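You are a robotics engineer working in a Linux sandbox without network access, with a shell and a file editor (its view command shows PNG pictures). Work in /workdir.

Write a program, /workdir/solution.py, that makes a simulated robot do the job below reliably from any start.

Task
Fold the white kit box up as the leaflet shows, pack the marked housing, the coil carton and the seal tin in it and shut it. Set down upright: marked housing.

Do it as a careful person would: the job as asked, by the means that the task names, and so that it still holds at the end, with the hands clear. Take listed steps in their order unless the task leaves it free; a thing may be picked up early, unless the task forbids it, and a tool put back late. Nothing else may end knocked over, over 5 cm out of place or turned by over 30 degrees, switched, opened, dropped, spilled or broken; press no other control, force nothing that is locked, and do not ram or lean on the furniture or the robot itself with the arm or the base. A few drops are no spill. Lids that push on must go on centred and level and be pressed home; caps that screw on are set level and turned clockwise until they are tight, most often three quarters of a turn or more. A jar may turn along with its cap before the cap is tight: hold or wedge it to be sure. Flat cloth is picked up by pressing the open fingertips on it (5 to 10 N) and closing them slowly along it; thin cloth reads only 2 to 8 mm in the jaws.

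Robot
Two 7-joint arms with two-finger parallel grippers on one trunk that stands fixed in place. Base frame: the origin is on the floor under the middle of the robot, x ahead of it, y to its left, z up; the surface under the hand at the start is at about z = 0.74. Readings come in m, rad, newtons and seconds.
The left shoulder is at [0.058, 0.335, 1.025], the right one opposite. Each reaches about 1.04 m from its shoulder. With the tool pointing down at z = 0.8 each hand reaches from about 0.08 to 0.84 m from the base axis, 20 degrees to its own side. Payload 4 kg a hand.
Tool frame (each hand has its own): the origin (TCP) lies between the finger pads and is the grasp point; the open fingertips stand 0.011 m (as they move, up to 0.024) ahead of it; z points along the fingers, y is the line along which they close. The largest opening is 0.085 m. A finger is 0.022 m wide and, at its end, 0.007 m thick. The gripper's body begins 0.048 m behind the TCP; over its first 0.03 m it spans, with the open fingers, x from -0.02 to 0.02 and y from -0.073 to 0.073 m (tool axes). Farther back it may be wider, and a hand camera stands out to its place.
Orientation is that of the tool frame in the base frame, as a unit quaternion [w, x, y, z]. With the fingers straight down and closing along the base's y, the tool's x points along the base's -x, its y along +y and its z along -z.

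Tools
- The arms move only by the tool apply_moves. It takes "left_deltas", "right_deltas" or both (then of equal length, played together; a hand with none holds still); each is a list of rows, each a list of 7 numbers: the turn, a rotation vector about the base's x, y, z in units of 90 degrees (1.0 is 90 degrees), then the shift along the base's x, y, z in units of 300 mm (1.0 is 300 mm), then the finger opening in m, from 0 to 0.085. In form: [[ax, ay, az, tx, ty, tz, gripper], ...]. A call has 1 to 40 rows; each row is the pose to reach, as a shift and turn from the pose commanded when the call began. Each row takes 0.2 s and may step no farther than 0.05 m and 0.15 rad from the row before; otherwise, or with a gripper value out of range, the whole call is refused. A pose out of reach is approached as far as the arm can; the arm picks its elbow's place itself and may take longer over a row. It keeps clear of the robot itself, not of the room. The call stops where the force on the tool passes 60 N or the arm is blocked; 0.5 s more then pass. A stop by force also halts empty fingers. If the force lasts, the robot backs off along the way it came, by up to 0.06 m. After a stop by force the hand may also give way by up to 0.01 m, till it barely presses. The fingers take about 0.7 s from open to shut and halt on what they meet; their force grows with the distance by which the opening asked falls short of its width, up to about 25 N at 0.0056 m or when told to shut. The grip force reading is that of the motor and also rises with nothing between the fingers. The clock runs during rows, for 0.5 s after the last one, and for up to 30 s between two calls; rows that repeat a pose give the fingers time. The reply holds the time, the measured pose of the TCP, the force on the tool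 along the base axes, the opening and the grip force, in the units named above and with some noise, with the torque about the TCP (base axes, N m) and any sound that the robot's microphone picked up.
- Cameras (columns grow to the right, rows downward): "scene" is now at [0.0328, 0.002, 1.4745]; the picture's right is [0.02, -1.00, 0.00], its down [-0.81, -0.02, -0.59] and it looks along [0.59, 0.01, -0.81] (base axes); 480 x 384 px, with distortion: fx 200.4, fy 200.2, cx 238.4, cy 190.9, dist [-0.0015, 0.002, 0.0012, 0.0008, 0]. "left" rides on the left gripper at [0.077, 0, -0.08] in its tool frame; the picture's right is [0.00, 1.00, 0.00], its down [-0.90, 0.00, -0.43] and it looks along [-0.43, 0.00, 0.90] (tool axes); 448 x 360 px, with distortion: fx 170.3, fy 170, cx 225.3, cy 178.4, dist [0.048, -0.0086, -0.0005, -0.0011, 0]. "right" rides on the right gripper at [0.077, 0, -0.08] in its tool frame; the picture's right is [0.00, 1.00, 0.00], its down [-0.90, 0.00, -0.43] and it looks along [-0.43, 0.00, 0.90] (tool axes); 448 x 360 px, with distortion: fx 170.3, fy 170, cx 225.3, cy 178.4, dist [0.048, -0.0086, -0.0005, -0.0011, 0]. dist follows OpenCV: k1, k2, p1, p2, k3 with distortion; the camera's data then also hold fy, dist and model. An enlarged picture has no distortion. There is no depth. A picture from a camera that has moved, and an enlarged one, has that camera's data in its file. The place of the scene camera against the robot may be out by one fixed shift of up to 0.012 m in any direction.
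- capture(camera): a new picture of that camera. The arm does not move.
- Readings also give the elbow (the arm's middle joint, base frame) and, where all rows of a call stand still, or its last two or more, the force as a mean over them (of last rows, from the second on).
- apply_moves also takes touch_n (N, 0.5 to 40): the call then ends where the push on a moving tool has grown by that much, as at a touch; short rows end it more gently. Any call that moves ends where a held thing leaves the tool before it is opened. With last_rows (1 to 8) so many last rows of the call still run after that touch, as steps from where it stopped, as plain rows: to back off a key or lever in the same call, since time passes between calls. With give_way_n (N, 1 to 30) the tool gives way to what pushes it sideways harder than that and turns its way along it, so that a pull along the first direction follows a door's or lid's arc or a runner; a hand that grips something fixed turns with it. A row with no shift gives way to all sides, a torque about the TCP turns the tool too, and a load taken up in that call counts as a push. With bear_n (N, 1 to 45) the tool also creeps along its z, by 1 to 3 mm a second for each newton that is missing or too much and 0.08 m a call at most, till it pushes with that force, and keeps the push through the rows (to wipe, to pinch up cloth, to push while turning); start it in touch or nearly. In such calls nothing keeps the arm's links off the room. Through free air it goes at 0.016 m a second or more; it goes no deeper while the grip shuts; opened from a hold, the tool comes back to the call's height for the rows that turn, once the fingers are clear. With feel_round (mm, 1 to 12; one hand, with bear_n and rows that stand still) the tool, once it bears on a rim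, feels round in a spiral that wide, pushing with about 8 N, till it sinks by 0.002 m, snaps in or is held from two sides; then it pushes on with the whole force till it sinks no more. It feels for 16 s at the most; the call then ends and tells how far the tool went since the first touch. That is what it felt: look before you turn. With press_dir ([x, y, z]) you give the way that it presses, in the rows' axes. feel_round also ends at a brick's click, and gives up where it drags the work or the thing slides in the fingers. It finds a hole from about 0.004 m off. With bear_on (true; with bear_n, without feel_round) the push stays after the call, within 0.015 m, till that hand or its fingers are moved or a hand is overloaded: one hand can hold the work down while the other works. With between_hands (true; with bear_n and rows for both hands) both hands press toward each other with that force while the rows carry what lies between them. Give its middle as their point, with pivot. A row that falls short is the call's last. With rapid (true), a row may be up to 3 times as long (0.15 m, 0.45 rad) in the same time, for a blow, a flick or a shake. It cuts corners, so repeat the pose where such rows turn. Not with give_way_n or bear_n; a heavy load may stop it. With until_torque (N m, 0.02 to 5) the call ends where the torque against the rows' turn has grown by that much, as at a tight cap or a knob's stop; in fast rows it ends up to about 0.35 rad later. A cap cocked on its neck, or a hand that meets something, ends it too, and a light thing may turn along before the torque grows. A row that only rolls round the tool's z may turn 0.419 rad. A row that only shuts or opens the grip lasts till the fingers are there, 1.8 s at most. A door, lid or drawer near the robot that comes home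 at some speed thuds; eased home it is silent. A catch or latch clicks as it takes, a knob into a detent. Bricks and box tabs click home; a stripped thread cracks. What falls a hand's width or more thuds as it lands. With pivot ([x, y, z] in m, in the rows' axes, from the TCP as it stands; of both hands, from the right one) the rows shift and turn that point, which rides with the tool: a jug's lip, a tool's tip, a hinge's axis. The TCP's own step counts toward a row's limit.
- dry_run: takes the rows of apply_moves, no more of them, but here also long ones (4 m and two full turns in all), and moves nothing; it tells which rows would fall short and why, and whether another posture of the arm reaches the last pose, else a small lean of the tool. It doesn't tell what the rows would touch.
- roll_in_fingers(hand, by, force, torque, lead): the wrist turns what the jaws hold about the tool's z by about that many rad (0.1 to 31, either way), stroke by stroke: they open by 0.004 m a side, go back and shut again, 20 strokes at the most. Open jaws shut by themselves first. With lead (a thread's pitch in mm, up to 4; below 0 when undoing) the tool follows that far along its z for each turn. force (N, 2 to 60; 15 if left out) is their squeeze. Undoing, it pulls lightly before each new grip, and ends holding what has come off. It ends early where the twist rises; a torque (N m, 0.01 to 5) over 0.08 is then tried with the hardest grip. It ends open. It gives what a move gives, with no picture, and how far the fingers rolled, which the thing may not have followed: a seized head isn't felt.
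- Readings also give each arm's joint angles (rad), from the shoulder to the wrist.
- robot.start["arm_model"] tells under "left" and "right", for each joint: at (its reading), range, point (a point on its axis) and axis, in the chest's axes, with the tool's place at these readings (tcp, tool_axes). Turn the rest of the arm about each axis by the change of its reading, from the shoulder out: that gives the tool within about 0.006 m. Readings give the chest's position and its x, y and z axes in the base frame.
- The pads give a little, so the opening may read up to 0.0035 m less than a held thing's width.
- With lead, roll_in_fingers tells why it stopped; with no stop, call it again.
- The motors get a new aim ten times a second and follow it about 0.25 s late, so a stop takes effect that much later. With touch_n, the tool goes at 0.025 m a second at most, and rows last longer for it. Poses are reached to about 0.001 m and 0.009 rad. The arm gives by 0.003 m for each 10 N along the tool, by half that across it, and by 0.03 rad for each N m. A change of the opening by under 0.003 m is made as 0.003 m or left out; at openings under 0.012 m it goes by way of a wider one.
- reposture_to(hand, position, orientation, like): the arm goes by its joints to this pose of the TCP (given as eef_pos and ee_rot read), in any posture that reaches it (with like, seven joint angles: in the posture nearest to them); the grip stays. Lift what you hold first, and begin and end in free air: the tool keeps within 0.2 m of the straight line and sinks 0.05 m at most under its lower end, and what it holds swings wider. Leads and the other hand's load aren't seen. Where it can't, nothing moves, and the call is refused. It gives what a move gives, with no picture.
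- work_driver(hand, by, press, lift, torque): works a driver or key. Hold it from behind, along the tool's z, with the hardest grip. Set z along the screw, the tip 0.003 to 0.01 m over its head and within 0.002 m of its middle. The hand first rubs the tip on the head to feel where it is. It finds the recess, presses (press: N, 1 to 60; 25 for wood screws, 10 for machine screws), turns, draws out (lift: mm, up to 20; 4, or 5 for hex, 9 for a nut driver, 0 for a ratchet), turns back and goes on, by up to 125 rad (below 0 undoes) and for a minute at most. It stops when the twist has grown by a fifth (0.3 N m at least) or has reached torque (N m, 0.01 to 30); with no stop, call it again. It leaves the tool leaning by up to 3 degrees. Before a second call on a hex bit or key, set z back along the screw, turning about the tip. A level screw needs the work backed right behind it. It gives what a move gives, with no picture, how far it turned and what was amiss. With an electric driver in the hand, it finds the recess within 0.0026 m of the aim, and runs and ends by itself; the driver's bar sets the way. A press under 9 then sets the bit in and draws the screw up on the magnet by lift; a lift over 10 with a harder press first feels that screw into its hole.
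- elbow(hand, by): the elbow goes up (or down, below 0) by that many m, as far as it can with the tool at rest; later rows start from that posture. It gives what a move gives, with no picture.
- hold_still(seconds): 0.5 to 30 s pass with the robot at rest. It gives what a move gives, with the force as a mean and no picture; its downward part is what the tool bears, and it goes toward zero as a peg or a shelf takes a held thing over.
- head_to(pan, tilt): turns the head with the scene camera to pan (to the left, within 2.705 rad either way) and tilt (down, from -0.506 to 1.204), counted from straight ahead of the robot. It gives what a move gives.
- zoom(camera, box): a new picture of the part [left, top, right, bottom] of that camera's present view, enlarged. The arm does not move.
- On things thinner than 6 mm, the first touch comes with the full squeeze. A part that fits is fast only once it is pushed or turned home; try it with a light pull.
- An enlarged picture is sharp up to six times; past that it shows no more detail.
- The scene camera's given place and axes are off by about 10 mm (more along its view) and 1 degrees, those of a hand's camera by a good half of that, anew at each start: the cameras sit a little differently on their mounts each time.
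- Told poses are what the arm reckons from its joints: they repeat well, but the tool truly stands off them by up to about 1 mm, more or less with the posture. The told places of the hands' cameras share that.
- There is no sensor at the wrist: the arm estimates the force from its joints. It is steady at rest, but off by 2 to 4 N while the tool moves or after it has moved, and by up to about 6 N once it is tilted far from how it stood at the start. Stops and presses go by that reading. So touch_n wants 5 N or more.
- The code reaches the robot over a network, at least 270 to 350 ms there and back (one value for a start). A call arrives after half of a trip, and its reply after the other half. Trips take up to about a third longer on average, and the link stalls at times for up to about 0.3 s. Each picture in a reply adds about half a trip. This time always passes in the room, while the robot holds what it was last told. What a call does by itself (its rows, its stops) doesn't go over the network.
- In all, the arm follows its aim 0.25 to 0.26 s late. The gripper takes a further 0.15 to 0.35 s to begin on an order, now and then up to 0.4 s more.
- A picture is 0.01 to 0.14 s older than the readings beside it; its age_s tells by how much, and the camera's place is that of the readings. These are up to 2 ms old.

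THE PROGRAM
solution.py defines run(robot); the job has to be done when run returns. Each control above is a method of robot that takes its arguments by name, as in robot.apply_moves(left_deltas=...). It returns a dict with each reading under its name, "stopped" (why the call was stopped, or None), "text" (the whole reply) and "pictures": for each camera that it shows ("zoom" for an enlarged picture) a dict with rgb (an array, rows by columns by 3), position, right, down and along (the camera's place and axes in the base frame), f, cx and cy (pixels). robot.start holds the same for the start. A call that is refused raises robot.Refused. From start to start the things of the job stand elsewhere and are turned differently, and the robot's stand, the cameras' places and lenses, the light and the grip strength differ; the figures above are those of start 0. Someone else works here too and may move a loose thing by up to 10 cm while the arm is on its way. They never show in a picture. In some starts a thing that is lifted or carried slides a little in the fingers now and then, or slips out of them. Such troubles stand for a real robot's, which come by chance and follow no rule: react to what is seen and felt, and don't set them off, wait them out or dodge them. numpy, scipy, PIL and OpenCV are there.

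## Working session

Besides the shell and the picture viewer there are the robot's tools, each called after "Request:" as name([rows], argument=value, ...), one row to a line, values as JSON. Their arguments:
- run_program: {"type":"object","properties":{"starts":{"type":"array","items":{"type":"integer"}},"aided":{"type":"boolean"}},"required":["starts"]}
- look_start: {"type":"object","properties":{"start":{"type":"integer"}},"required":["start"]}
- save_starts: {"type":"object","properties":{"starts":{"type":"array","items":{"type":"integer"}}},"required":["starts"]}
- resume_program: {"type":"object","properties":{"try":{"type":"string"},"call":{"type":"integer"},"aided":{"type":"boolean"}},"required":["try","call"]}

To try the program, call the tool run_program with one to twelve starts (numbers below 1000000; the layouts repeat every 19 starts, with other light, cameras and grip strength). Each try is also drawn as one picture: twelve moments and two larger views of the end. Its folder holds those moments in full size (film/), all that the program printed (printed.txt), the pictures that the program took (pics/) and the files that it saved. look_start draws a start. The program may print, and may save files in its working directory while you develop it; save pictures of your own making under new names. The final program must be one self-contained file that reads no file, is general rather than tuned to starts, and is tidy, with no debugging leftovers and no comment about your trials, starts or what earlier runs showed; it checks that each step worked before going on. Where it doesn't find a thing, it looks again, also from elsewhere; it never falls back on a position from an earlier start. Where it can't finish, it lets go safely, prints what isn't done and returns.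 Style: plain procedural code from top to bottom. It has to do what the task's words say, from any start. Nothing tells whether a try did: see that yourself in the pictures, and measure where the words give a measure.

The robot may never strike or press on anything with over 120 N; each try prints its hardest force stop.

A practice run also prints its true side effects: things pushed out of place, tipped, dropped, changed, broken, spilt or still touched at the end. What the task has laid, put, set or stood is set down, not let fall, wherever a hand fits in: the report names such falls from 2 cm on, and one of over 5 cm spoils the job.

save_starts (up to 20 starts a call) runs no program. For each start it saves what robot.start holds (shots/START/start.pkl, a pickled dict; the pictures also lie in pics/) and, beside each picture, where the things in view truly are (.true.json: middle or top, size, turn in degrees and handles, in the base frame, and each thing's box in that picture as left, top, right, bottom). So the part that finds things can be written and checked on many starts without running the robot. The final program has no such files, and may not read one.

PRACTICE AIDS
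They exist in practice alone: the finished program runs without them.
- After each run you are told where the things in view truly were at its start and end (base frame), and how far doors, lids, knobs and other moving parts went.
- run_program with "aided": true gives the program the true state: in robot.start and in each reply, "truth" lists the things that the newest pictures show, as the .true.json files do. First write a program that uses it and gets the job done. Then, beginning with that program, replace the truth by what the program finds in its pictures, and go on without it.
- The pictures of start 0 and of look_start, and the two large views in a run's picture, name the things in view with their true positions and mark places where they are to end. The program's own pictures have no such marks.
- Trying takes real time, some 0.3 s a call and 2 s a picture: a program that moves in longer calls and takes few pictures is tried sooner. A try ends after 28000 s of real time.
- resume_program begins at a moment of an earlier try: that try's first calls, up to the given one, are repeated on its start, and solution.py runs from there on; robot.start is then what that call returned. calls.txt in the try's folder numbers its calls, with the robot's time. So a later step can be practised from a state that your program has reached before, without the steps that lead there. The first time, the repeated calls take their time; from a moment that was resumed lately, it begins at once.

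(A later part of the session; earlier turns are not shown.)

Request:
run_program(starts=[100,101,102,103,104,105,106,107,108,109])

```text
start 100: the program ran to its end; ended at 703 s after 296 calls; force stops 0; side effects: none; picture: runs/061_start100/film.png
truly, at the start (base frame, m): white kit box middle [0.502, 0.044, 0.741], turned -126.0 degrees; marked housing middle [0.545, -0.213, 0.756], turned -53.0 degrees; white kit box inside top [0.504, 0.043, 0.743], turned -126.0 degrees; coil carton middle [0.663, -0.235, 0.755], turned -30.0 degrees; seal tin middle [0.441, -0.263, 0.75], turned 55.0 degrees; white kit box left side middle [0.563, 0.127, 0.741], turned to 0.0 degrees (shut 90.0, open 0.0); red plug middle [0.441, -0.455, 0.747], turned -90.0 degrees; white kit box left front ear middle [0.494, 0.177, 0.741], turned to -0.0 degrees (shut 90.0, open 0.0); red air hose middle [0.56, -0.485, 0.743]; white kit box front wall middle [0.435, 0.092, 0.741], turned to -0.0 degrees (shut 90.0, open 0.0); white kit box left back ear middle [0.63, 0.079, 0.741], turned to 0.0 degrees (shut 90.0, open 0.0); white kit box wall top middle [0.415, 0.107, 0.741], turned to -0.0 degrees (shut 90.0, open 0.0); white kit box inner wall middle [0.395, 0.121, 0.741], turned to 0.0 degrees (shut 90.0, open 0.0); white kit box back wall middle [0.57, -0.005, 0.741], turned to -0.0 degrees (shut 90.0, open 0.0); red plug middle [0.441, -0.515, 0.747], turned -90.0 degrees; white kit box right side middle [0.442, -0.04, 0.741], turned to 0.0 degrees (shut 90.0, open 0.0)
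truly, at the end (base frame, m): white kit box middle [0.499, 0.14, 0.741], turned -2.0 degrees; marked housing middle [0.494, 0.146, 0.759], turned -92.0 degrees; white kit box inside top [0.499, 0.142, 0.743], turned -2.0 degrees; coil carton middle [0.452, 0.146, 0.758], turned -93.0 degrees; seal tin middle [0.54, 0.144, 0.753], turned 55.0 degrees; red plug middle [0.441, -0.455, 0.747], turned -90.0 degrees; red plug middle [0.441, -0.515, 0.747], turned -90.0 degrees; red air hose middle [0.56, -0.485, 0.743]; yellow plug middle [0.441, -0.575, 0.747], turned -90.0 degrees; white kit box left back ear middle [0.444, 0.201, 0.763], turned to 89.3 degrees (shut 90.0, open 0.0); white kit box back wall middle [0.501, 0.203, 0.763], turned to 87.0 degrees (shut 90.0, open 0.0); white kit box left lid wing middle [0.422, 0.148, 0.769], turned to 92.0 degrees (shut 90.0, open 0.0); white kit box right back ear middle [0.558, 0.196, 0.763], turned to 89.3 degrees (shut 90.0, open 0.0); white kit box lid middle [0.499, 0.147, 0.785], turned to 92.8 degrees (shut 90.0, open 0.0); white kit box left side middle [0.417, 0.144, 0.763], turned to 89.6 degrees (shut 90.0, open 0.0); folded work t-shirt middle [0.578, 0.738, 0.77], turned -89.0 degrees
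truly, parts that move: white kit box left side turns from 90 (shut) to 0 (open) degrees: 0 at the start, -0.1 to 136.4 on the way, 89.6 at the end; white kit box left front ear turns from 90 (shut) to 0 (open) degrees: -0 at the start, -4.2 to 153.5 on the way, 89.5 at the end; white kit box front wall turns from 90 (shut) to 0 (open) degrees: -0 at the start, -0 to 92.3 on the way, 89.3 at the end; white kit box left back ear turns from 90 (shut) to 0 (open) degrees: 0 at the start, -4.2 to 154.1 on the way, 89.3 at the end; white kit box wall top turns from 90 (shut) to 0 (open) degrees: -0 at the start, -0 to 95.1 on the way, 92.7 at the end; white kit box inner wall turns from 90 (shut) to 0 (open) degrees: 0 at the start, 0 to 122.6 on the way, 86.4 at the end; white kit box back wall turns from 90 (shut) to 0 (open) degrees: -0 at the start, -0.4 to 90.6 on the way, 87 at the end; white kit box right side turns from 90 (shut) to 0 (open) degrees: 0 at the start, 0 to 136.6 on the way, 89.6 at the end
The box is folded, packed and shut.

start 101: the program ran to its end; ended at 659 s after 278 calls; force stops 0; side effects: none; picture: runs/061_start101/film.png
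truly, at the start (base frame, m): white kit box middle [0.4, 0.19, 0.741], turned 38.0 degrees; marked housing middle [0.641, -0.087, 0.756], turned 68.0 degrees; white kit box inside top [0.399, 0.192, 0.743], turned 38.0 degrees; coil carton middle [0.563, -0.047, 0.755], turned 69.0 degrees; seal tin middle [0.446, -0.07, 0.75], turned -101.0 degrees; white kit box right side middle [0.482, 0.253, 0.741], turned to 0.0 degrees (shut 90.0, open 0.0); leaflet middle [0.744, 0.282, 0.873], turned -84.0 degrees; white kit box right back ear middle [0.431, 0.318, 0.741], turned to 0.0 degrees (shut 90.0, open 0.0); red air hose middle [0.46, -0.285, 0.743]; white kit box right front ear middle [0.534, 0.186, 0.741], turned to -0.0 degrees (shut 90.0, open 0.0); white kit box right lid wing middle [0.374, 0.377, 0.741], turned to 0.0 degrees (shut 90.0, open 0.0); red plug middle [0.341, -0.255, 0.747], turned -90.0 degrees; white kit box back wall middle [0.35, 0.256, 0.741], turned to -0.0 degrees (shut 90.0, open 0.0); red plug middle [0.341, -0.315, 0.747], turned -90.0 degrees; white kit box front wall middle [0.451, 0.124, 0.741], turned to -0.0 degrees (shut 90.0, open 0.0); white kit box lid middle [0.302, 0.318, 0.741], turned to -0.0 degrees (shut 90.0, open 0.0)
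truly, at the end (base frame, m): white kit box middle [0.454, 0.209, 0.741], turned 3.0 degrees; marked housing middle [0.447, 0.217, 0.759], turned 93.0 degrees; white kit box inside top [0.454, 0.211, 0.743], turned 3.0 degrees; coil carton middle [0.406, 0.214, 0.758], turned 92.0 degrees; yellow plug middle [0.341, -0.375, 0.747], turned -90.0 degrees; red plug middle [0.341, -0.315, 0.747], turned -90.0 degrees; red air hose middle [0.46, -0.285, 0.743]; red plug middle [0.341, -0.255, 0.747], turned -90.0 degrees; white kit box back wall middle [0.451, 0.272, 0.763], turned to 87.0 degrees (shut 90.0, open 0.0); white kit box right back ear middle [0.508, 0.27, 0.763], turned to 89.3 degrees (shut 90.0, open 0.0); white kit box lid middle [0.453, 0.216, 0.785], turned to 92.7 degrees (shut 90.0, open 0.0); white kit box left lid wing middle [0.377, 0.21, 0.769], turned to 92.4 degrees (shut 90.0, open 0.0); white kit box left side middle [0.372, 0.205, 0.763], turned to 89.6 degrees (shut 90.0, open 0.0); white kit box right lid wing middle [0.529, 0.217, 0.769], turned to 95.3 degrees (shut 90.0, open 0.0); white kit box right side middle [0.535, 0.213, 0.763], turned to 89.6 degrees (shut 90.0, open 0.0); white kit box wall top middle [0.456, 0.151, 0.784], turned to 92.8 degrees (shut 90.0, open 0.0)
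truly, parts that move: white kit box right side turns from 90 (shut) to 0 (open) degrees: 0 at the start, 0 to 136.9 on the way, 89.6 at the end; white kit box right back ear turns from 90 (shut) to 0 (open) degrees: 0 at the start, -5.2 to 154.5 on the way, 89.3 at the end; white kit box right front ear turns from 90 (shut) to 0 (open) degrees: -0 at the start, -5.2 to 152.7 on the way, 89.5 at the end; white kit box right lid wing turns from 90 (shut) to 0 (open) degrees: 0 at the start, 0 to 162.7 on the way, 95.3 at the end; white kit box back wall turns from 90 (shut) to 0 (open) degrees: -0 at the start, -0.5 to 90.6 on the way, 87 at the end; white kit box front wall turns from 90 (shut) to 0 (open) degrees: -0 at the start, -0 to 91.5 on the way, 89.3 at the end; white kit box lid turns from 90 (shut) to 0 (open) degrees: -0 at the start, -0.1 to 92.7 on the way, 92.7 at the end; white kit box lid flap turns from 90 (shut) to 0 (open) degrees: 0 at the start, 0 to 107.9 on the way, 86.7 at the end
The box is folded, packed and shut.

start 102: the program ran to its end; ended at 606 s after 278 calls; force stops 0; side effects: none; picture: runs/061_start102/film.png
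truly, at the start (base frame, m): white kit box middle [0.388, 0.206, 0.741], turned 20.0 degrees; marked housing middle [0.345, -0.037, 0.756], turned 142.0 degrees; white kit box inside top [0.388, 0.208, 0.743], turned 20.0 degrees; coil carton middle [0.253, 0.061, 0.755], turned -116.0 degrees; seal tin middle [0.575, -0.082, 0.75], turned -62.0 degrees; white kit box right back ear middle [0.457, 0.319, 0.741], turned to 0.0 degrees (shut 90.0, open 0.0); white kit box right lid wing middle [0.42, 0.392, 0.741], turned to 0.0 degrees (shut 90.0, open 0.0); white kit box right side middle [0.485, 0.241, 0.741], turned to 0.0 degrees (shut 90.0, open 0.0); white kit box back wall middle [0.36, 0.284, 0.741], turned to -0.0 degrees (shut 90.0, open 0.0); white kit box inner wall middle [0.433, 0.081, 0.741], turned to 0.0 degrees (shut 90.0, open 0.0); white kit box left front ear middle [0.32, 0.091, 0.741], turned to -0.0 degrees (shut 90.0, open 0.0); white kit box lid middle [0.333, 0.358, 0.741], turned to -0.0 degrees (shut 90.0, open 0.0); white kit box wall top middle [0.425, 0.104, 0.741], turned to -0.0 degrees (shut 90.0, open 0.0); white kit box front wall middle [0.417, 0.128, 0.741], turned to -0.0 degrees (shut 90.0, open 0.0); white kit box right front ear middle [0.514, 0.161, 0.741], turned to -0.0 degrees (shut 90.0, open 0.0); white kit box lid flap middle [0.308, 0.427, 0.741], turned to 0.0 degrees (shut 90.0, open 0.0)
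truly, at the end (base frame, m): white kit box middle [0.423, 0.236, 0.741], turned 3.0 degrees; marked housing middle [0.418, 0.243, 0.759], turned 93.0 degrees; white kit box inside top [0.423, 0.238, 0.743], turned 3.0 degrees; coil carton middle [0.377, 0.238, 0.758], turned -87.0 degrees; seal tin middle [0.463, 0.244, 0.753], turned -73.0 degrees; red air hose middle [0.41, -0.335, 0.743]; red plug middle [0.291, -0.365, 0.747], turned -90.0 degrees; yellow plug middle [0.291, -0.425, 0.747], turned -90.0 degrees; white kit box back wall middle [0.42, 0.299, 0.763], turned to 87.0 degrees (shut 90.0, open 0.0); red plug middle [0.291, -0.305, 0.747], turned -90.0 degrees; white kit box left back ear middle [0.363, 0.292, 0.763], turned to 89.3 degrees (shut 90.0, open 0.0); white kit box right back ear middle [0.477, 0.297, 0.763], turned to 89.3 degrees (shut 90.0, open 0.0); white kit box lid middle [0.423, 0.243, 0.785], turned to 92.9 degrees (shut 90.0, open 0.0); white kit box left lid wing middle [0.347, 0.237, 0.769], turned to 92.1 degrees (shut 90.0, open 0.0); white kit box right lid wing middle [0.499, 0.245, 0.769], turned to 94.5 degrees (shut 90.0, open 0.0); white kit box left side middle [0.342, 0.232, 0.763], turned to 89.6 degrees (shut 90.0, open 0.0)
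truly, parts that move: white kit box right back ear turns from 90 (shut) to 0 (open) degrees: 0 at the start, -4 to 155.4 on the way, 89.3 at the end; white kit box right lid wing turns from 90 (shut) to 0 (open) degrees: 0 at the start, 0 to 162.6 on the way, 94.5 at the end; white kit box right side turns from 90 (shut) to 0 (open) degrees: 0 at the start, 0 to 136.3 on the way, 89.6 at the end; white kit box back wall turns from 90 (shut) to 0 (open) degrees: -0 at the start, -0.4 to 90.6 on the way, 87 at the end; white kit box inner wall turns from 90 (shut) to 0 (open) degrees: 0 at the start, 0 to 122.3 on the way, 86.4 at the end; white kit box left front ear turns from 90 (shut) to 0 (open) degrees: -0 at the start, -5.7 to 152.5 on the way, 89.5 at the end; white kit box lid turns from 90 (shut) to 0 (open) degrees: -0 at the start, -0.1 to 92.9 on the way, 92.9 at the end; white kit box wall top turns from 90 (shut) to 0 (open) degrees: -0 at the start, -0 to 95 on the way, 92.7 at the end
The box is folded, packed and shut.

start 103: the program ran to its end; ended at 703 s after 299 calls; force stops 0; side effects: none; picture: runs/061_start103/film.png
truly, at the start (base frame, m): white kit box middle [0.376, 0.166, 0.741], turned 175.0 degrees; marked housing middle [0.296, -0.182, 0.756], turned -79.0 degrees; white kit box inside top [0.376, 0.164, 0.743], turned 175.0 degrees; coil carton middle [0.518, -0.124, 0.755], turned -56.0 degrees; seal tin middle [0.439, -0.143, 0.75], turned -28.0 degrees; white kit box left side middle [0.479, 0.158, 0.741], turned to 0.0 degrees (shut 90.0, open 0.0); white kit box left back ear middle [0.472, 0.075, 0.741], turned to 0.0 degrees (shut 90.0, open 0.0); white kit box left front ear middle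 [0.486, 0.243, 0.741], turned to -0.0 degrees (shut 90.0, open 0.0); white kit box front wall middle [0.383, 0.249, 0.741], turned to -0.0 degrees (shut 90.0, open 0.0); white kit box back wall middle [0.369, 0.083, 0.741], turned to -0.0 degrees (shut 90.0, open 0.0); white kit box wall top middle [0.385, 0.274, 0.741], turned to -0.0 degrees (shut 90.0, open 0.0); red air hose middle [0.41, -0.385, 0.743]; leaflet middle [0.696, 0.18, 0.873], turned -103.0 degrees; white kit box inner wall middle [0.387, 0.298, 0.741], turned to 0.0 degrees (shut 90.0, open 0.0); white kit box right side middle [0.273, 0.175, 0.741], turned to 0.0 degrees (shut 90.0, open 0.0); white kit box left lid wing middle [0.455, -0.005, 0.741], turned to 0.0 degrees (shut 90.0, open 0.0)
truly, at the end (base frame, m): white kit box middle [0.39, 0.147, 0.741], turned 1.0 degrees; marked housing middle [0.385, 0.153, 0.759], turned -89.0 degrees; white kit box inside top [0.389, 0.149, 0.743], turned 1.0 degrees; coil carton middle [0.343, 0.152, 0.758], turned -88.0 degrees; seal tin middle [0.429, 0.155, 0.753], turned -42.0 degrees; red air hose middle [0.41, -0.385, 0.743]; red plug middle [0.291, -0.355, 0.747], turned -90.0 degrees; red plug middle [0.291, -0.415, 0.747], turned -90.0 degrees; yellow plug middle [0.291, -0.475, 0.747], turned -90.0 degrees; white kit box back wall middle [0.388, 0.21, 0.763], turned to 87.0 degrees (shut 90.0, open 0.0); white kit box right back ear middle [0.446, 0.207, 0.763], turned to 89.3 degrees (shut 90.0, open 0.0); white kit box left back ear middle [0.331, 0.204, 0.763], turned to 89.3 degrees (shut 90.0, open 0.0); white kit box lid middle [0.389, 0.154, 0.785], turned to 92.3 degrees (shut 90.0, open 0.0); white kit box right lid wing middle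 [0.465, 0.153, 0.769], turned to 94.4 degrees (shut 90.0, open 0.0); white kit box left lid wing middle [0.314, 0.15, 0.769], turned to 94.5 degrees (shut 90.0, open 0.0); white kit box right side middle [0.471, 0.149, 0.763], turned to 89.6 degrees (shut 90.0, open 0.0)
truly, parts that move: white kit box left side turns from 90 (shut) to 0 (open) degrees: 0 at the start, 0 to 138 on the way, 89.7 at the end; white kit box left back ear turns from 90 (shut) to 0 (open) degrees: 0 at the start, -7.6 to 154.3 on the way, 89.3 at the end; white kit box left front ear turns from 90 (shut) to 0 (open) degrees: -0 at the start, -7.6 to 154.1 on the way, 89.5 at the end; white kit box front wall turns from 90 (shut) to 0 (open) degrees: -0 at the start, -0 to 91.4 on the way, 89.3 at the end; white kit box back wall turns from 90 (shut) to 0 (open) degrees: -0 at the start, -0.6 to 90.6 on the way, 87 at the end; white kit box wall top turns from 90 (shut) to 0 (open) degrees: -0 at the start, -0 to 95.6 on the way, 92.9 at the end; white kit box inner wall turns from 90 (shut) to 0 (open) degrees: 0 at the start, 0 to 121.4 on the way, 86.1 at the end; white kit box right side turns from 90 (shut) to 0 (open) degrees: 0 at the start, 0 to 136.9 on the way, 89.6 at the end
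The box is folded, packed and shut.

start 104: the program ran to its end; ended at 624 s after 271 calls; force stops 0; side effects: none; picture: runs/061_start104/film.png
truly, at the start (base frame, m): white kit box middle [0.458, 0.259, 0.741], turned -13.0 degrees; marked housing middle [0.495, -0.148, 0.756], turned -162.0 degrees; white kit box inside top [0.458, 0.261, 0.743], turned -13.0 degrees; coil carton middle [0.524, -0.039, 0.755], turned 77.0 degrees; seal tin middle [0.377, 0.044, 0.75], turned -128.0 degrees; white kit box lid middle [0.494, 0.416, 0.741], turned to -0.0 degrees (shut 90.0, open 0.0); white kit box back wall middle [0.476, 0.34, 0.741], turned to -0.0 degrees (shut 90.0, open 0.0); white kit box right lid wing middle [0.585, 0.398, 0.741], turned to 0.0 degrees (shut 90.0, open 0.0); white kit box lid flap middle [0.51, 0.488, 0.741], turned to 0.0 degrees (shut 90.0, open 0.0); white kit box left lid wing middle [0.404, 0.44, 0.741], turned to 0.0 degrees (shut 90.0, open 0.0); white kit box right back ear middle [0.576, 0.317, 0.741], turned to 0.0 degrees (shut 90.0, open 0.0); white kit box left back ear middle [0.376, 0.363, 0.741], turned to 0.0 degrees (shut 90.0, open 0.0); white kit box right side middle [0.558, 0.236, 0.741], turned to 0.0 degrees (shut 90.0, open 0.0); white kit box left side middle [0.357, 0.282, 0.741], turned to 0.0 degrees (shut 90.0, open 0.0); white kit box front wall middle [0.439, 0.178, 0.741], turned to -0.0 degrees (shut 90.0, open 0.0); white kit box inner wall middle [0.428, 0.13, 0.741], turned to 0.0 degrees (shut 90.0, open 0.0)
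truly, at the end (base frame, m): white kit box middle [0.467, 0.26, 0.741], turned -4.0 degrees; white kit box inside top [0.467, 0.262, 0.743], turned -4.0 degrees; coil carton middle [0.423, 0.271, 0.758], turned 86.0 degrees; seal tin middle [0.509, 0.264, 0.753], turned -170.0 degrees; red plug middle [0.341, -0.365, 0.747], turned -90.0 degrees; yellow plug middle [0.341, -0.425, 0.747], turned -90.0 degrees; red air hose middle [0.46, -0.335, 0.743]; white kit box left back ear middle [0.413, 0.322, 0.763], turned to 89.3 degrees (shut 90.0, open 0.0); red plug middle [0.341, -0.305, 0.747], turned -90.0 degrees; white kit box back wall middle [0.471, 0.323, 0.763], turned to 87.1 degrees (shut 90.0, open 0.0); white kit box lid middle [0.467, 0.267, 0.784], turned to 93.1 degrees (shut 90.0, open 0.0); white kit box left lid wing middle [0.391, 0.269, 0.769], turned to 93.8 degrees (shut 90.0, open 0.0); white kit box left side middle [0.385, 0.265, 0.763], turned to 89.5 degrees (shut 90.0, open 0.0); white kit box right back ear middle [0.527, 0.315, 0.763], turned to 89.3 degrees (shut 90.0, open 0.0); white kit box right lid wing middle [0.543, 0.26, 0.769], turned to 93.4 degrees (shut 90.0, open 0.0); white kit box wall top middle [0.463, 0.202, 0.784], turned to 92.2 degrees (shut 90.0, open 0.0)
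truly, parts that move: white kit box lid turns from 90 (shut) to 0 (open) degrees: -0 at the start, -0.2 to 93.1 on the way, 93.1 at the end; white kit box back wall turns from 90 (shut) to 0 (open) degrees: -0 at the start, -0.3 to 90.6 on the way, 87.1 at the end; white kit box right lid wing turns from 90 (shut) to 0 (open) degrees: 0 at the start, 0 to 159.7 on the way, 93.4 at the end; white kit box lid flap turns from 90 (shut) to 0 (open) degrees: 0 at the start, 0 to 104.8 on the way, 86.3 at the end; white kit box left lid wing turns from 90 (shut) to 0 (open) degrees: 0 at the start, 0 to 159.9 on the way, 93.8 at the end; white kit box right back ear turns from 90 (shut) to 0 (open) degrees: 0 at the start, -5.6 to 154.9 on the way, 89.3 at the end; white kit box left back ear turns from 90 (shut) to 0 (open) degrees: 0 at the start, -5.7 to 153.7 on the way, 89.3 at the end; white kit box right side turns from 90 (shut) to 0 (open) degrees: 0 at the start, 0 to 137.1 on the way, 89.5 at the end
The box is folded, packed and shut.

start 105: the program ran to its end; ended at 617 s after 277 calls; force stops 0; side effects: none; picture: runs/061_start105/film.png
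truly, at the start (base frame, m): white kit box middle [0.396, 0.129, 0.741], turned -2.0 degrees; marked housing middle [0.517, -0.022, 0.756], turned -158.0 degrees; white kit box inside top [0.396, 0.131, 0.743], turned -2.0 degrees; coil carton middle [0.625, -0.094, 0.755], turned -75.0 degrees; seal tin middle [0.287, -0.056, 0.75], turned -16.0 degrees; white kit box right front ear middle [0.496, 0.04, 0.741], turned to -0.0 degrees (shut 90.0, open 0.0); white kit box inner wall middle [0.391, -0.004, 0.741], turned to 0.0 degrees (shut 90.0, open 0.0); white kit box right lid wing middle [0.495, 0.289, 0.741], turned to 0.0 degrees (shut 90.0, open 0.0); white kit box right back ear middle [0.502, 0.208, 0.741], turned to 0.0 degrees (shut 90.0, open 0.0); white kit box wall top middle [0.392, 0.021, 0.741], turned to -0.0 degrees (shut 90.0, open 0.0); white kit box lid middle [0.402, 0.29, 0.741], turned to -0.0 degrees (shut 90.0, open 0.0); white kit box back wall middle [0.399, 0.212, 0.741], turned to -0.0 degrees (shut 90.0, open 0.0); white kit box front wall middle [0.393, 0.046, 0.741], turned to -0.0 degrees (shut 90.0, open 0.0); white kit box lid flap middle [0.404, 0.364, 0.741], turned to 0.0 degrees (shut 90.0, open 0.0); white kit box right side middle [0.499, 0.125, 0.741], turned to 0.0 degrees (shut 90.0, open 0.0); red air hose middle [0.41, -0.335, 0.743]
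truly, at the end (base frame, m): white kit box middle [0.439, 0.186, 0.741], turned -2.0 degrees; marked housing middle [0.434, 0.194, 0.759], turned 89.0 degrees; white kit box inside top [0.439, 0.188, 0.743], turned -2.0 degrees; coil carton middle [0.393, 0.193, 0.758], turned -92.0 degrees; seal tin middle [0.481, 0.192, 0.753], turned -56.0 degrees; red air hose middle [0.41, -0.335, 0.743]; red plug middle [0.291, -0.365, 0.747], turned -90.0 degrees; yellow plug middle [0.291, -0.425, 0.747], turned -90.0 degrees; red plug middle [0.291, -0.305, 0.747], turned -90.0 degrees; white kit box left back ear middle [0.384, 0.246, 0.763], turned to 89.3 degrees (shut 90.0, open 0.0); white kit box back wall middle [0.442, 0.248, 0.763], turned to 87.5 degrees (shut 90.0, open 0.0); white kit box right back ear middle [0.499, 0.242, 0.763], turned to 89.3 degrees (shut 90.0, open 0.0); white kit box lid middle [0.44, 0.193, 0.784], turned to 92.6 degrees (shut 90.0, open 0.0); white kit box left lid wing middle [0.364, 0.193, 0.769], turned to 94.2 degrees (shut 90.0, open 0.0); white kit box left side middle [0.358, 0.189, 0.763], turned to 89.1 degrees (shut 90.0, open 0.0); white kit box right lid wing middle [0.515, 0.188, 0.769], turned to 94.5 degrees (shut 90.0, open 0.0)
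truly, parts that move: white kit box right front ear turns from 90 (shut) to 0 (open) degrees: -0 at the start, -4 to 158 on the way, 89.5 at the end; white kit box inner wall turns from 90 (shut) to 0 (open) degrees: 0 at the start, 0 to 123.5 on the way, 92.3 at the end; white kit box right lid wing turns from 90 (shut) to 0 (open) degrees: 0 at the start, 0 to 161.6 on the way, 94.5 at the end; white kit box right back ear turns from 90 (shut) to 0 (open) degrees: 0 at the start, -4 to 157.1 on the way, 89.3 at the end; white kit box wall top turns from 90 (shut) to 0 (open) degrees: -0 at the start, -0 to 88.9 on the way, 86.8 at the end; white kit box lid turns from 90 (shut) to 0 (open) degrees: -0 at the start, -0.2 to 92.6 on the way, 92.6 at the end; white kit box back wall turns from 90 (shut) to 0 (open) degrees: -0 at the start, -0.3 to 90.6 on the way, 87.5 at the end; white kit box front wall turns from 90 (shut) to 0 (open) degrees: -0 at the start, -0 to 92.1 on the way, 89.3 at the end
The box is folded, packed and shut.

start 106: the program ran to its end; ended at 734 s after 307 calls; force stops 0; side effects: none; picture: runs/061_start106/film.png
truly, at the start (base frame, m): white kit box middle [0.595, 0.2, 0.741], turned 174.0 degrees; marked housing middle [0.618, -0.145, 0.756], turned 75.0 degrees; white kit box inside top [0.595, 0.198, 0.743], turned 174.0 degrees; coil carton middle [0.535, -0.207, 0.755], turned 162.0 degrees; seal tin middle [0.758, -0.102, 0.75], turned 20.0 degrees; white kit box right back ear middle [0.484, 0.128, 0.741], turned to 0.0 degrees (shut 90.0, open 0.0); white kit box right side middle [0.493, 0.21, 0.741], turned to 0.0 degrees (shut 90.0, open 0.0); white kit box right lid wing middle [0.486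, 0.046, 0.741], turned to 0.0 degrees (shut 90.0, open 0.0); white kit box back wall middle [0.587, 0.117, 0.741], turned to -0.0 degrees (shut 90.0, open 0.0); red plug middle [0.441, -0.405, 0.747], turned -90.0 degrees; white kit box right front ear middle [0.502, 0.295, 0.741], turned to -0.0 degrees (shut 90.0, open 0.0); white kit box lid middle [0.579, 0.039, 0.741], turned to -0.0 degrees (shut 90.0, open 0.0); red air hose middle [0.56, -0.435, 0.743]; red plug middle [0.441, -0.465, 0.747], turned -90.0 degrees; white kit box front wall middle [0.604, 0.283, 0.741], turned to -0.0 degrees (shut 90.0, open 0.0); white kit box lid flap middle [0.571, -0.034, 0.741], turned to 0.0 degrees (shut 90.0, open 0.0)
truly, at the end (base frame, m): white kit box middle [0.504, 0.142, 0.741], turned 1.0 degrees; marked housing middle [0.498, 0.148, 0.759], turned 91.0 degrees; white kit box inside top [0.504, 0.144, 0.743], turned 1.0 degrees; coil carton middle [0.459, 0.147, 0.758], turned 90.0 degrees; red plug middle [0.441, -0.405, 0.747], turned -90.0 degrees; red plug middle [0.441, -0.465, 0.747], turned -90.0 degrees; yellow plug middle [0.441, -0.525, 0.747], turned -90.0 degrees; red air hose middle [0.56, -0.435, 0.743]; white kit box left back ear middle [0.446, 0.2, 0.763], turned to 89.3 degrees (shut 90.0, open 0.0); white kit box back wall middle [0.503, 0.205, 0.763], turned to 87.0 degrees (shut 90.0, open 0.0); white kit box right back ear middle [0.561, 0.202, 0.763], turned to 89.3 degrees (shut 90.0, open 0.0); white kit box left lid wing middle [0.428, 0.146, 0.769], turned to 93.1 degrees (shut 90.0, open 0.0); white kit box lid middle [0.504, 0.15, 0.785], turned to 92.7 degrees (shut 90.0, open 0.0); white kit box left side middle [0.422, 0.141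, 0.763], turned to 89.5 degrees (shut 90.0, open 0.0); white kit box right lid wing middle [0.58, 0.148, 0.769], turned to 94.2 degrees (shut 90.0, open 0.0); white kit box right side middle [0.586, 0.144, 0.763], turned to 89.5 degrees (shut 90.0, open 0.0)
truly, parts that move: white kit box right back ear turns from 90 (shut) to 0 (open) degrees: 0 at the start, -5 to 156.2 on the way, 89.3 at the end; white kit box right side turns from 90 (shut) to 0 (open) degrees: 0 at the start, 0 to 136.8 on the way, 89.5 at the end; white kit box right lid wing turns from 90 (shut) to 0 (open) degrees: 0 at the start, 0 to 160.5 on the way, 94.2 at the end; white kit box back wall turns from 90 (shut) to 0 (open) degrees: -0 at the start, -0.4 to 90.6 on the way, 87 at the end; white kit box right front ear turns from 90 (shut) to 0 (open) degrees: -0 at the start, -5 to 154.4 on the way, 89.5 at the end; white kit box lid turns from 90 (shut) to 0 (open) degrees: -0 at the start, -0.1 to 92.7 on the way, 92.7 at the end; white kit box front wall turns from 90 (shut) to 0 (open) degrees: -0 at the start, -0 to 91.3 on the way, 89.3 at the end; white kit box lid flap turns from 90 (shut) to 0 (open) degrees: 0 at the start, 0 to 109.6 on the way, 86.7 at the end
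The box is folded, packed and shut.

start 107: the program ran to its end; ended at 638 s after 289 calls; force stops 0; side effects: none; picture: runs/061_start107/film.png
truly, at the start (base frame, m): white kit box middle [0.454, 0.152, 0.741], turned -3.0 degrees; marked housing middle [0.461, -0.198, 0.756], turned 101.0 degrees; white kit box inside top [0.454, 0.153, 0.743], turned -3.0 degrees; coil carton middle [0.374, -0.121, 0.755], turned 73.0 degrees; seal tin middle [0.57, -0.194, 0.75], turned -49.0 degrees; white kit box front wall middle [0.45, 0.069, 0.741], turned to -0.0 degrees (shut 90.0, open 0.0); white kit box left side middle [0.351, 0.157, 0.741], turned to 0.0 degrees (shut 90.0, open 0.0); white kit box wall top middle [0.449, 0.044, 0.741], turned to -0.0 degrees (shut 90.0, open 0.0); white kit box back wall middle [0.458, 0.235, 0.741], turned to -0.0 degrees (shut 90.0, open 0.0); white kit box left front ear middle [0.347, 0.072, 0.741], turned to -0.0 degrees (shut 90.0, open 0.0); white kit box right side middle [0.557, 0.147, 0.741], turned to 0.0 degrees (shut 90.0, open 0.0); white kit box inner wall middle [0.448, 0.019, 0.741], turned to 0.0 degrees (shut 90.0, open 0.0); white kit box left back ear middle [0.355, 0.239, 0.741], turned to 0.0 degrees (shut 90.0, open 0.0); white kit box right front ear middle [0.553, 0.062, 0.741], turned to -0.0 degrees (shut 90.0, open 0.0); white kit box right back ear middle [0.561, 0.229, 0.741], turned to 0.0 degrees (shut 90.0, open 0.0); white kit box lid middle [0.462, 0.313, 0.741], turned to -0.0 degrees (shut 90.0, open 0.0)
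truly, at the end (base frame, m): white kit box middle [0.467, 0.15, 0.741], turned -4.0 degrees; marked housing middle [0.464, 0.156, 0.759], turned 86.0 degrees; white kit box inside top [0.467, 0.152, 0.743], turned -4.0 degrees; coil carton middle [0.422, 0.16, 0.758], turned 86.0 degrees; seal tin middle [0.509, 0.153, 0.753], turned -57.0 degrees; red plug middle [0.341, -0.405, 0.747], turned -90.0 degrees; red air hose middle [0.46, -0.435, 0.743]; red plug middle [0.341, -0.465, 0.747], turned -90.0 degrees; yellow plug middle [0.341, -0.525, 0.747], turned -90.0 degrees; white kit box left back ear middle [0.414, 0.213, 0.763], turned to 89.3 degrees (shut 90.0, open 0.0); white kit box back wall middle [0.472, 0.213, 0.763], turned to 87.0 degrees (shut 90.0, open 0.0); white kit box right back ear middle [0.528, 0.205, 0.763], turned to 89.3 degrees (shut 90.0, open 0.0); white kit box lid middle [0.468, 0.158, 0.784], turned to 93.0 degrees (shut 90.0, open 0.0); white kit box left lid wing middle [0.391, 0.16, 0.769], turned to 91.1 degrees (shut 90.0, open 0.0); white kit box left side middle [0.386, 0.156, 0.763], turned to 89.6 degrees (shut 90.0, open 0.0); white kit box right lid wing middle [0.544, 0.15, 0.769], turned to 91.9 degrees (shut 90.0, open 0.0)
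truly, parts that move: white kit box front wall turns from 90 (shut) to 0 (open) degrees: -0 at the start, -0 to 92.1 on the way, 89.3 at the end; white kit box left side turns from 90 (shut) to 0 (open) degrees: 0 at the start, 0 to 137.5 on the way, 89.6 at the end; white kit box wall top turns from 90 (shut) to 0 (open) degrees: -0 at the start, -0 to 95.9 on the way, 92.9 at the end; white kit box back wall turns from 90 (shut) to 0 (open) degrees: -0 at the start, -0.7 to 90.6 on the way, 87 at the end; white kit box left front ear turns from 90 (shut) to 0 (open) degrees: -0 at the start, -6.5 to 152.9 on the way, 89.5 at the end; white kit box right side turns from 90 (shut) to 0 (open) degrees: 0 at the start, 0 to 135.4 on the way, 89.6 at the end; white kit box inner wall turns from 90 (shut) to 0 (open) degrees: 0 at the start, 0 to 122.2 on the way, 86.1 at the end; white kit box left back ear turns from 90 (shut) to 0 (open) degrees: 0 at the start, -6.5 to 151 on the way, 89.3 at the end
Could not pack the coil carton: the coil carton is not in the fingers.
The box is folded, packed and shut.

start 108: the program ran to its end; ended at 715 s after 349 calls; force stops 0; side effects: none; picture: runs/061_start108/film.png
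truly, at the start (base frame, m): white kit box middle [0.398, 0.152, 0.741], turned 21.0 degrees; marked housing middle [0.637, -0.066, 0.756], turned 129.0 degrees; white kit box inside top [0.397, 0.154, 0.743], turned 21.0 degrees; coil carton middle [0.49, -0.106, 0.755], turned -169.0 degrees; seal tin middle [0.405, -0.111, 0.75], turned 32.0 degrees; red air hose middle [0.46, -0.385, 0.743]; red plug middle [0.341, -0.355, 0.747], turned -90.0 degrees; white kit box right side middle [0.494, 0.188, 0.741], turned to 0.0 degrees (shut 90.0, open 0.0); white kit box right back ear middle [0.465, 0.265, 0.741], turned to 0.0 degrees (shut 90.0, open 0.0); white kit box right front ear middle [0.524, 0.108, 0.741], turned to -0.0 degrees (shut 90.0, open 0.0); red plug middle [0.341, -0.415, 0.747], turned -90.0 degrees; white kit box back wall middle [0.368, 0.23, 0.741], turned to -0.0 degrees (shut 90.0, open 0.0); white kit box right lid wing middle [0.427, 0.338, 0.741], turned to 0.0 degrees (shut 90.0, open 0.0); white kit box front wall middle [0.427, 0.074, 0.741], turned to -0.0 degrees (shut 90.0, open 0.0); leaflet middle [0.773, 0.239, 0.873], turned -87.0 degrees; white kit box wall top middle [0.436, 0.051, 0.741], turned to -0.0 degrees (shut 90.0, open 0.0)
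truly, at the end (base frame, m): white kit box middle [0.469, 0.185, 0.741], turned 3.0 degrees; marked housing middle [0.462, 0.189, 0.759], turned 93.0 degrees; white kit box inside top [0.469, 0.187, 0.743], turned 3.0 degrees; coil carton middle [0.422, 0.189, 0.758], turned -87.0 degrees; seal tin middle [0.511, 0.193, 0.753], turned 12.0 degrees; white kit box lid flap middle [0.466, 0.254, 0.896], turned to 56.0 degrees (shut 90.0, open 0.0); white kit box lid middle [0.465, 0.271, 0.831], turned to 44.0 degrees (shut 90.0, open 0.0); white kit box left lid wing middle [0.39, 0.252, 0.832], turned to 93.5 degrees (shut 90.0, open 0.0); red plug middle [0.341, -0.355, 0.747], turned -90.0 degrees; red plug middle [0.341, -0.415, 0.747], turned -90.0 degrees; red air hose middle [0.46, -0.385, 0.743]; yellow plug middle [0.341, -0.475, 0.747], turned -90.0 degrees; white kit box right lid wing middle [0.542, 0.259, 0.832], turned to 93.3 degrees (shut 90.0, open 0.0); white kit box back wall middle [0.465, 0.261, 0.758], turned to 49.2 degrees (shut 90.0, open 0.0); white kit box left back ear middle [0.409, 0.242, 0.763], turned to 87.6 degrees (shut 90.0, open 0.0); white kit box right back ear middle [0.523, 0.246, 0.763], turned to 88.7 degrees (shut 90.0, open 0.0)
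truly, parts that move: white kit box right side turns from 90 (shut) to 0 (open) degrees: 0 at the start, 0 to 135.7 on the way, 89.4 at the end; white kit box right back ear turns from 90 (shut) to 0 (open) degrees: 0 at the start, -2.7 to 155 on the way, 88.7 at the end; white kit box right front ear turns from 90 (shut) to 0 (open) degrees: -0 at the start, -2.7 to 154.6 on the way, 89.5 at the end; white kit box back wall turns from 90 (shut) to 0 (open) degrees: -0 at the start, -0.3 to 90.6 on the way, 49.2 at the end; white kit box right lid wing turns from 90 (shut) to 0 (open) degrees: 0 at the start, 0 to 159.1 on the way, 93.3 at the end; white kit box front wall turns from 90 (shut) to 0 (open) degrees: -0 at the start, -0 to 91.9 on the way, 89.3 at the end; white kit box wall top turns from 90 (shut) to 0 (open) degrees: -0 at the start, -0 to 94 on the way, 90.9 at the end; white kit box lid flap turns from 90 (shut) to 0 (open) degrees: 0 at the start, 0 to 100.9 on the way, 56 at the end
Could not shut the lid: the lid does not stay shut.
Could not shut the lid: the box does not look as it should.
Could not shut the lid: the box does not look as it should.
Could not shut the lid: the box does not look as it should.
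Could not shut the lid: the box does not look as it should.
Could not shut the lid: the box is not to be seen.
Could not shut the lid: the box is not to be seen.
Could not shut the lid: the box is not to be seen.
Not done: shut the lid.

start 109: the program ran to its end; ended at 723 s after 315 calls; force stops 0; side effects: none; picture: runs/061_start109/film.png
truly, at the start (base frame, m): white kit box middle [0.363, 0.138, 0.741], turned -11.0 degrees; marked housing middle [0.266, -0.067, 0.756], turned -124.0 degrees; white kit box inside top [0.364, 0.14, 0.743], turned -11.0 degrees; coil carton middle [0.356, -0.143, 0.755], turned -89.0 degrees; seal tin middle [0.5, -0.079, 0.75], turned -103.0 degrees; white kit box right back ear middle [0.48, 0.199, 0.741], turned to 0.0 degrees (shut 90.0, open 0.0); white kit box right lid wing middle [0.486, 0.281, 0.741], turned to 0.0 degrees (shut 90.0, open 0.0); white kit box right side middle [0.464, 0.118, 0.741], turned to 0.0 degrees (shut 90.0, open 0.0); white kit box back wall middle [0.379, 0.22, 0.741], turned to -0.0 degrees (shut 90.0, open 0.0); white kit box lid middle [0.394, 0.296, 0.741], turned to -0.0 degrees (shut 90.0, open 0.0); leaflet middle [0.711, 0.123, 0.873], turned -98.0 degrees; white kit box lid flap middle [0.409, 0.369, 0.741], turned to 0.0 degrees (shut 90.0, open 0.0); white kit box right front ear middle [0.448, 0.035, 0.741], turned to -0.0 degrees (shut 90.0, open 0.0); white kit box left lid wing middle [0.304, 0.317, 0.741], turned to 0.0 degrees (shut 90.0, open 0.0); white kit box left back ear middle [0.278, 0.239, 0.741], turned to 0.0 degrees (shut 90.0, open 0.0); white kit box front wall middle [0.347, 0.056, 0.741], turned to -0.0 degrees (shut 90.0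, open 0.0)
truly, at the end (base frame, m): white kit box middle [0.427, 0.143, 0.741], turned -4.0 degrees; white kit box inside top [0.428, 0.145, 0.743], turned -4.0 degrees; seal tin middle [0.469, 0.146, 0.753], turned -124.0 degrees; red air hose middle [0.41, -0.435, 0.743]; red plug middle [0.291, -0.405, 0.747], turned -90.0 degrees; red plug middle [0.291, -0.465, 0.747], turned -90.0 degrees; yellow plug middle [0.291, -0.525, 0.747], turned -90.0 degrees; white kit box back wall middle [0.431, 0.206, 0.763], turned to 87.1 degrees (shut 90.0, open 0.0); white kit box left back ear middle [0.374, 0.205, 0.763], turned to 89.3 degrees (shut 90.0, open 0.0); white kit box right back ear middle [0.488, 0.198, 0.763], turned to 89.3 degrees (shut 90.0, open 0.0); white kit box lid middle [0.428, 0.15, 0.784], turned to 93.6 degrees (shut 90.0, open 0.0); white kit box left lid wing middle [0.352, 0.153, 0.768], turned to 95.7 degrees (shut 90.0, open 0.0); white kit box left side middle [0.346, 0.148, 0.763], turned to 89.6 degrees (shut 90.0, open 0.0); white kit box right lid wing middle [0.503, 0.143, 0.768], turned to 94.8 degrees (shut 90.0, open 0.0); white kit box right side middle [0.509, 0.138, 0.763], turned to 89.6 degrees (shut 90.0, open 0.0); folded work t-shirt middle [0.428, 0.788, 0.77], turned -89.0 degrees
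truly, parts that move: white kit box right back ear turns from 90 (shut) to 0 (open) degrees: 0 at the start, -4.9 to 153.3 on the way, 89.3 at the end; white kit box right lid wing turns from 90 (shut) to 0 (open) degrees: 0 at the start, 0 to 161.8 on the way, 94.8 at the end; white kit box right side turns from 90 (shut) to 0 (open) degrees: 0 at the start, 0 to 136.7 on the way, 89.6 at the end; white kit box back wall turns from 90 (shut) to 0 (open) degrees: -0 at the start, -1.3 to 90.6 on the way, 87.1 at the end; white kit box lid turns from 90 (shut) to 0 (open) degrees: -0 at the start, -0.5 to 93.7 on the way, 93.6 at the end; white kit box lid flap turns from 90 (shut) to 0 (open) degrees: 0 at the start, 0 to 111 on the way, 85.8 at the end; white kit box right front ear turns from 90 (shut) to 0 (open) degrees: -0 at the start, -4.9 to 155.2 on the way, 89.5 at the end; white kit box left lid wing turns from 90 (shut) to 0 (open) degrees: 0 at the start, 0 to 162.9 on the way, 95.7 at the end
Could not pack the marked housing: the marked housing is not in the fingers.
Could not shut the lid: the lid does not stay shut.
The box is folded, packed and shut.
```

View /workdir/runs/061_start108/film.png

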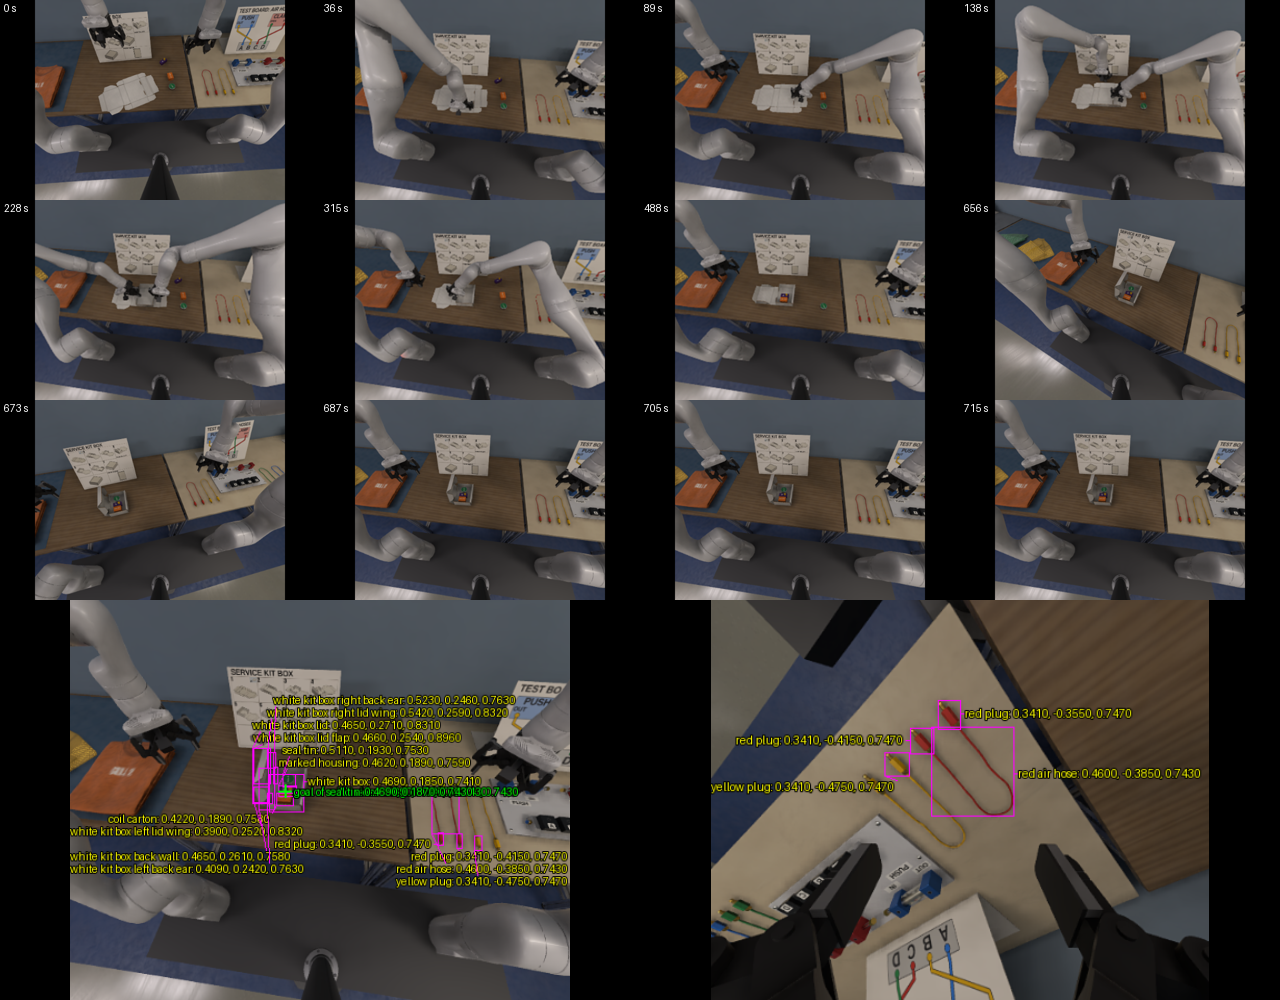

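```bash
cd /workdir; cp solution.py dev/clean_061.py; tail -95 runs/061_start108/calls.txt | cut -c1-150; ls runs/061_start108/pics | tail -30 | tr '\n' ' '
```

```text
255 581.4 s apply_moves
256 582.6 s apply_moves
257 584.1 s apply_moves
258 588.1 s apply_moves
259 590.2 s apply_moves
260 592.0 s apply_moves
261 593.6 s apply_moves
262 599.5 s hold_still
263 601.5 s apply_moves
264 602.6 s apply_moves
265 605.0 s apply_moves
266 611.8 s apply_moves
267 614.7 s apply_moves
268 615.1 s zoom
269 616.7 s apply_moves
270 617.1 s zoom
271 618.0 s zoom
272 624.9 s apply_moves
273 627.7 s apply_moves
274 628.1 s zoom
275 630.4 s apply_moves
276 632.1 s apply_moves
277 633.6 s apply_moves
278 634.0 s zoom
279 635.7 s apply_moves
280 641.4 s apply_moves
281 644.2 s apply_moves
282 644.6 s zoom
283 645.5 s zoom
284 647.0 s apply_moves
285 647.4 s zoom
286 648.2 s zoom
287 649.8 s apply_moves
288 650.1 s zoom
289 651.8 s apply_moves
290 652.2 s zoom
291 653.9 s apply_moves
292 655.5 s head_to
293 656.0 s capture
294 656.5 s zoom
295 658.2 s head_to
296 658.6 s capture
297 659.3 s zoom
298 660.9 s apply_moves
299 661.2 s zoom
300 662.9 s apply_moves
301 663.3 s zoom
302 665.0 s apply_moves
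303 666.5 s head_to
304 666.9 s capture
305 667.4 s zoom
306 669.2 s head_to
307 669.6 s capture
308 671.2 s apply_moves
309 672.8 s head_to
310 673.2 s capture
311 673.8 s zoom
312 675.5 s head_to
313 675.9 s capture
314 677.5 s apply_moves
315 678.8 s apply_moves
316 679.1 s zoom
317 680.8 s apply_moves
318 681.1 s zoom
319 682.8 s apply_moves
320 684.4 s head_to
321 684.7 s capture
322 685.3 s zoom
323 687.1 s head_to
324 687.4 s capture
325 689.0 s apply_moves
326 690.6 s head_to
327 691.0 s capture
328 691.6 s zoom
329 693.4 s head_to
330 693.9 s capture
331 695.6 s apply_moves
332 696.9 s apply_moves
333 697.2 s zoom
334 698.8 s apply_moves
335 699.2 s zoom
336 700.8 s apply_moves
337 702.4 s head_to
338 702.8 s capture
339 703.3 s zoom
340 705.1 s head_to
341 705.5 s capture
342 707.1 s apply_moves
343 708.7 s head_to
344 709.0 s capture
345 709.5 s zoom
346 711.3 s head_to
347 711.7 s capture
348 713.4 s apply_moves
349 714.6 s apply_moves
364_zoom.json 364_zoom.png 367_scene.json 367_scene.png 368_zoom.json 368_zoom.png 370_scene.json 370_scene.png 373_scene.json 373_scene.png 374_zoom.json 374_zoom.png 376_scene.json 376_scene.png 379_zoom.json 379_zoom.png 381_zoom.json 381_zoom.png 384_scene.json 384_scene.png 385_zoom.json 385_zoom.png 387_scene.json 387_scene.png 390_scene.json 390_scene.png 391_zoom.json 391_zoom.png 393_scene.json 393_scene.png 
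```

```bash
cd /workdir; python3 - <<'EOF'
import glob, cv2, numpy as np
def sheet(run, n, out):
    fs = sorted(glob.glob(run + '/pics/*_zoom.png'))
    print([f[-12:-9] for f in fs[-26:]])
    I = []
    for f in fs[n[0]:n[1]]:
        a = cv2.resize(cv2.imread(f), (400, 320)); cv2.putText(a, f[-12:-9], (5, 20), 0, 0.7, (0, 255, 255), 2); I.append(a)
    while len(I) % 4: I.append(I[0] * 0)
    cv2.imwrite(out, np.vstack([np.hstack(I[i:i+4]) for i in range(0, len(I), 4)]))
sheet('runs/061_start108', (-29, -17), 'pics/a.png')
sheet('runs/061_start109', (-12, None), 'pics/b.png')
EOF
sed -n 236,262p runs/061_start108/calls.txt
```

```text
['293', '313', '315', '316', '319', '323', '328', '329', '331', '332', '334', '336', '340', '343', '345', '347', '351', '357', '362', '364', '368', '374', '379', '381', '385', '391']
['241', '244', '251', '256', '259', '260', '261', '263', '265', '272', '279', '280', '281', '283', '290', '297', '298', '301', '305', '317', '336', '338', '339', '342', '346', '362']
236 535.1 s apply_moves
237 536.8 s apply_moves
238 538.2 s apply_moves
239 538.6 s zoom
240 544.5 s apply_moves
241 546.0 s apply_moves
242 547.7 s apply_moves
243 551.0 s apply_moves
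244 553.8 s hold_still
245 557.1 s apply_moves
246 560.1 s apply_moves
247 562.0 s apply_moves
248 568.2 s apply_moves
249 572.1 s hold_still
250 572.6 s zoom
251 574.4 s apply_moves
252 576.9 s apply_moves
253 578.7 s apply_moves
254 579.8 s apply_moves
255 581.4 s apply_moves
256 582.6 s apply_moves
257 584.1 s apply_moves
258 588.1 s apply_moves
259 590.2 s apply_moves
260 592.0 s apply_moves
261 593.6 s apply_moves
262 599.5 s hold_still
```

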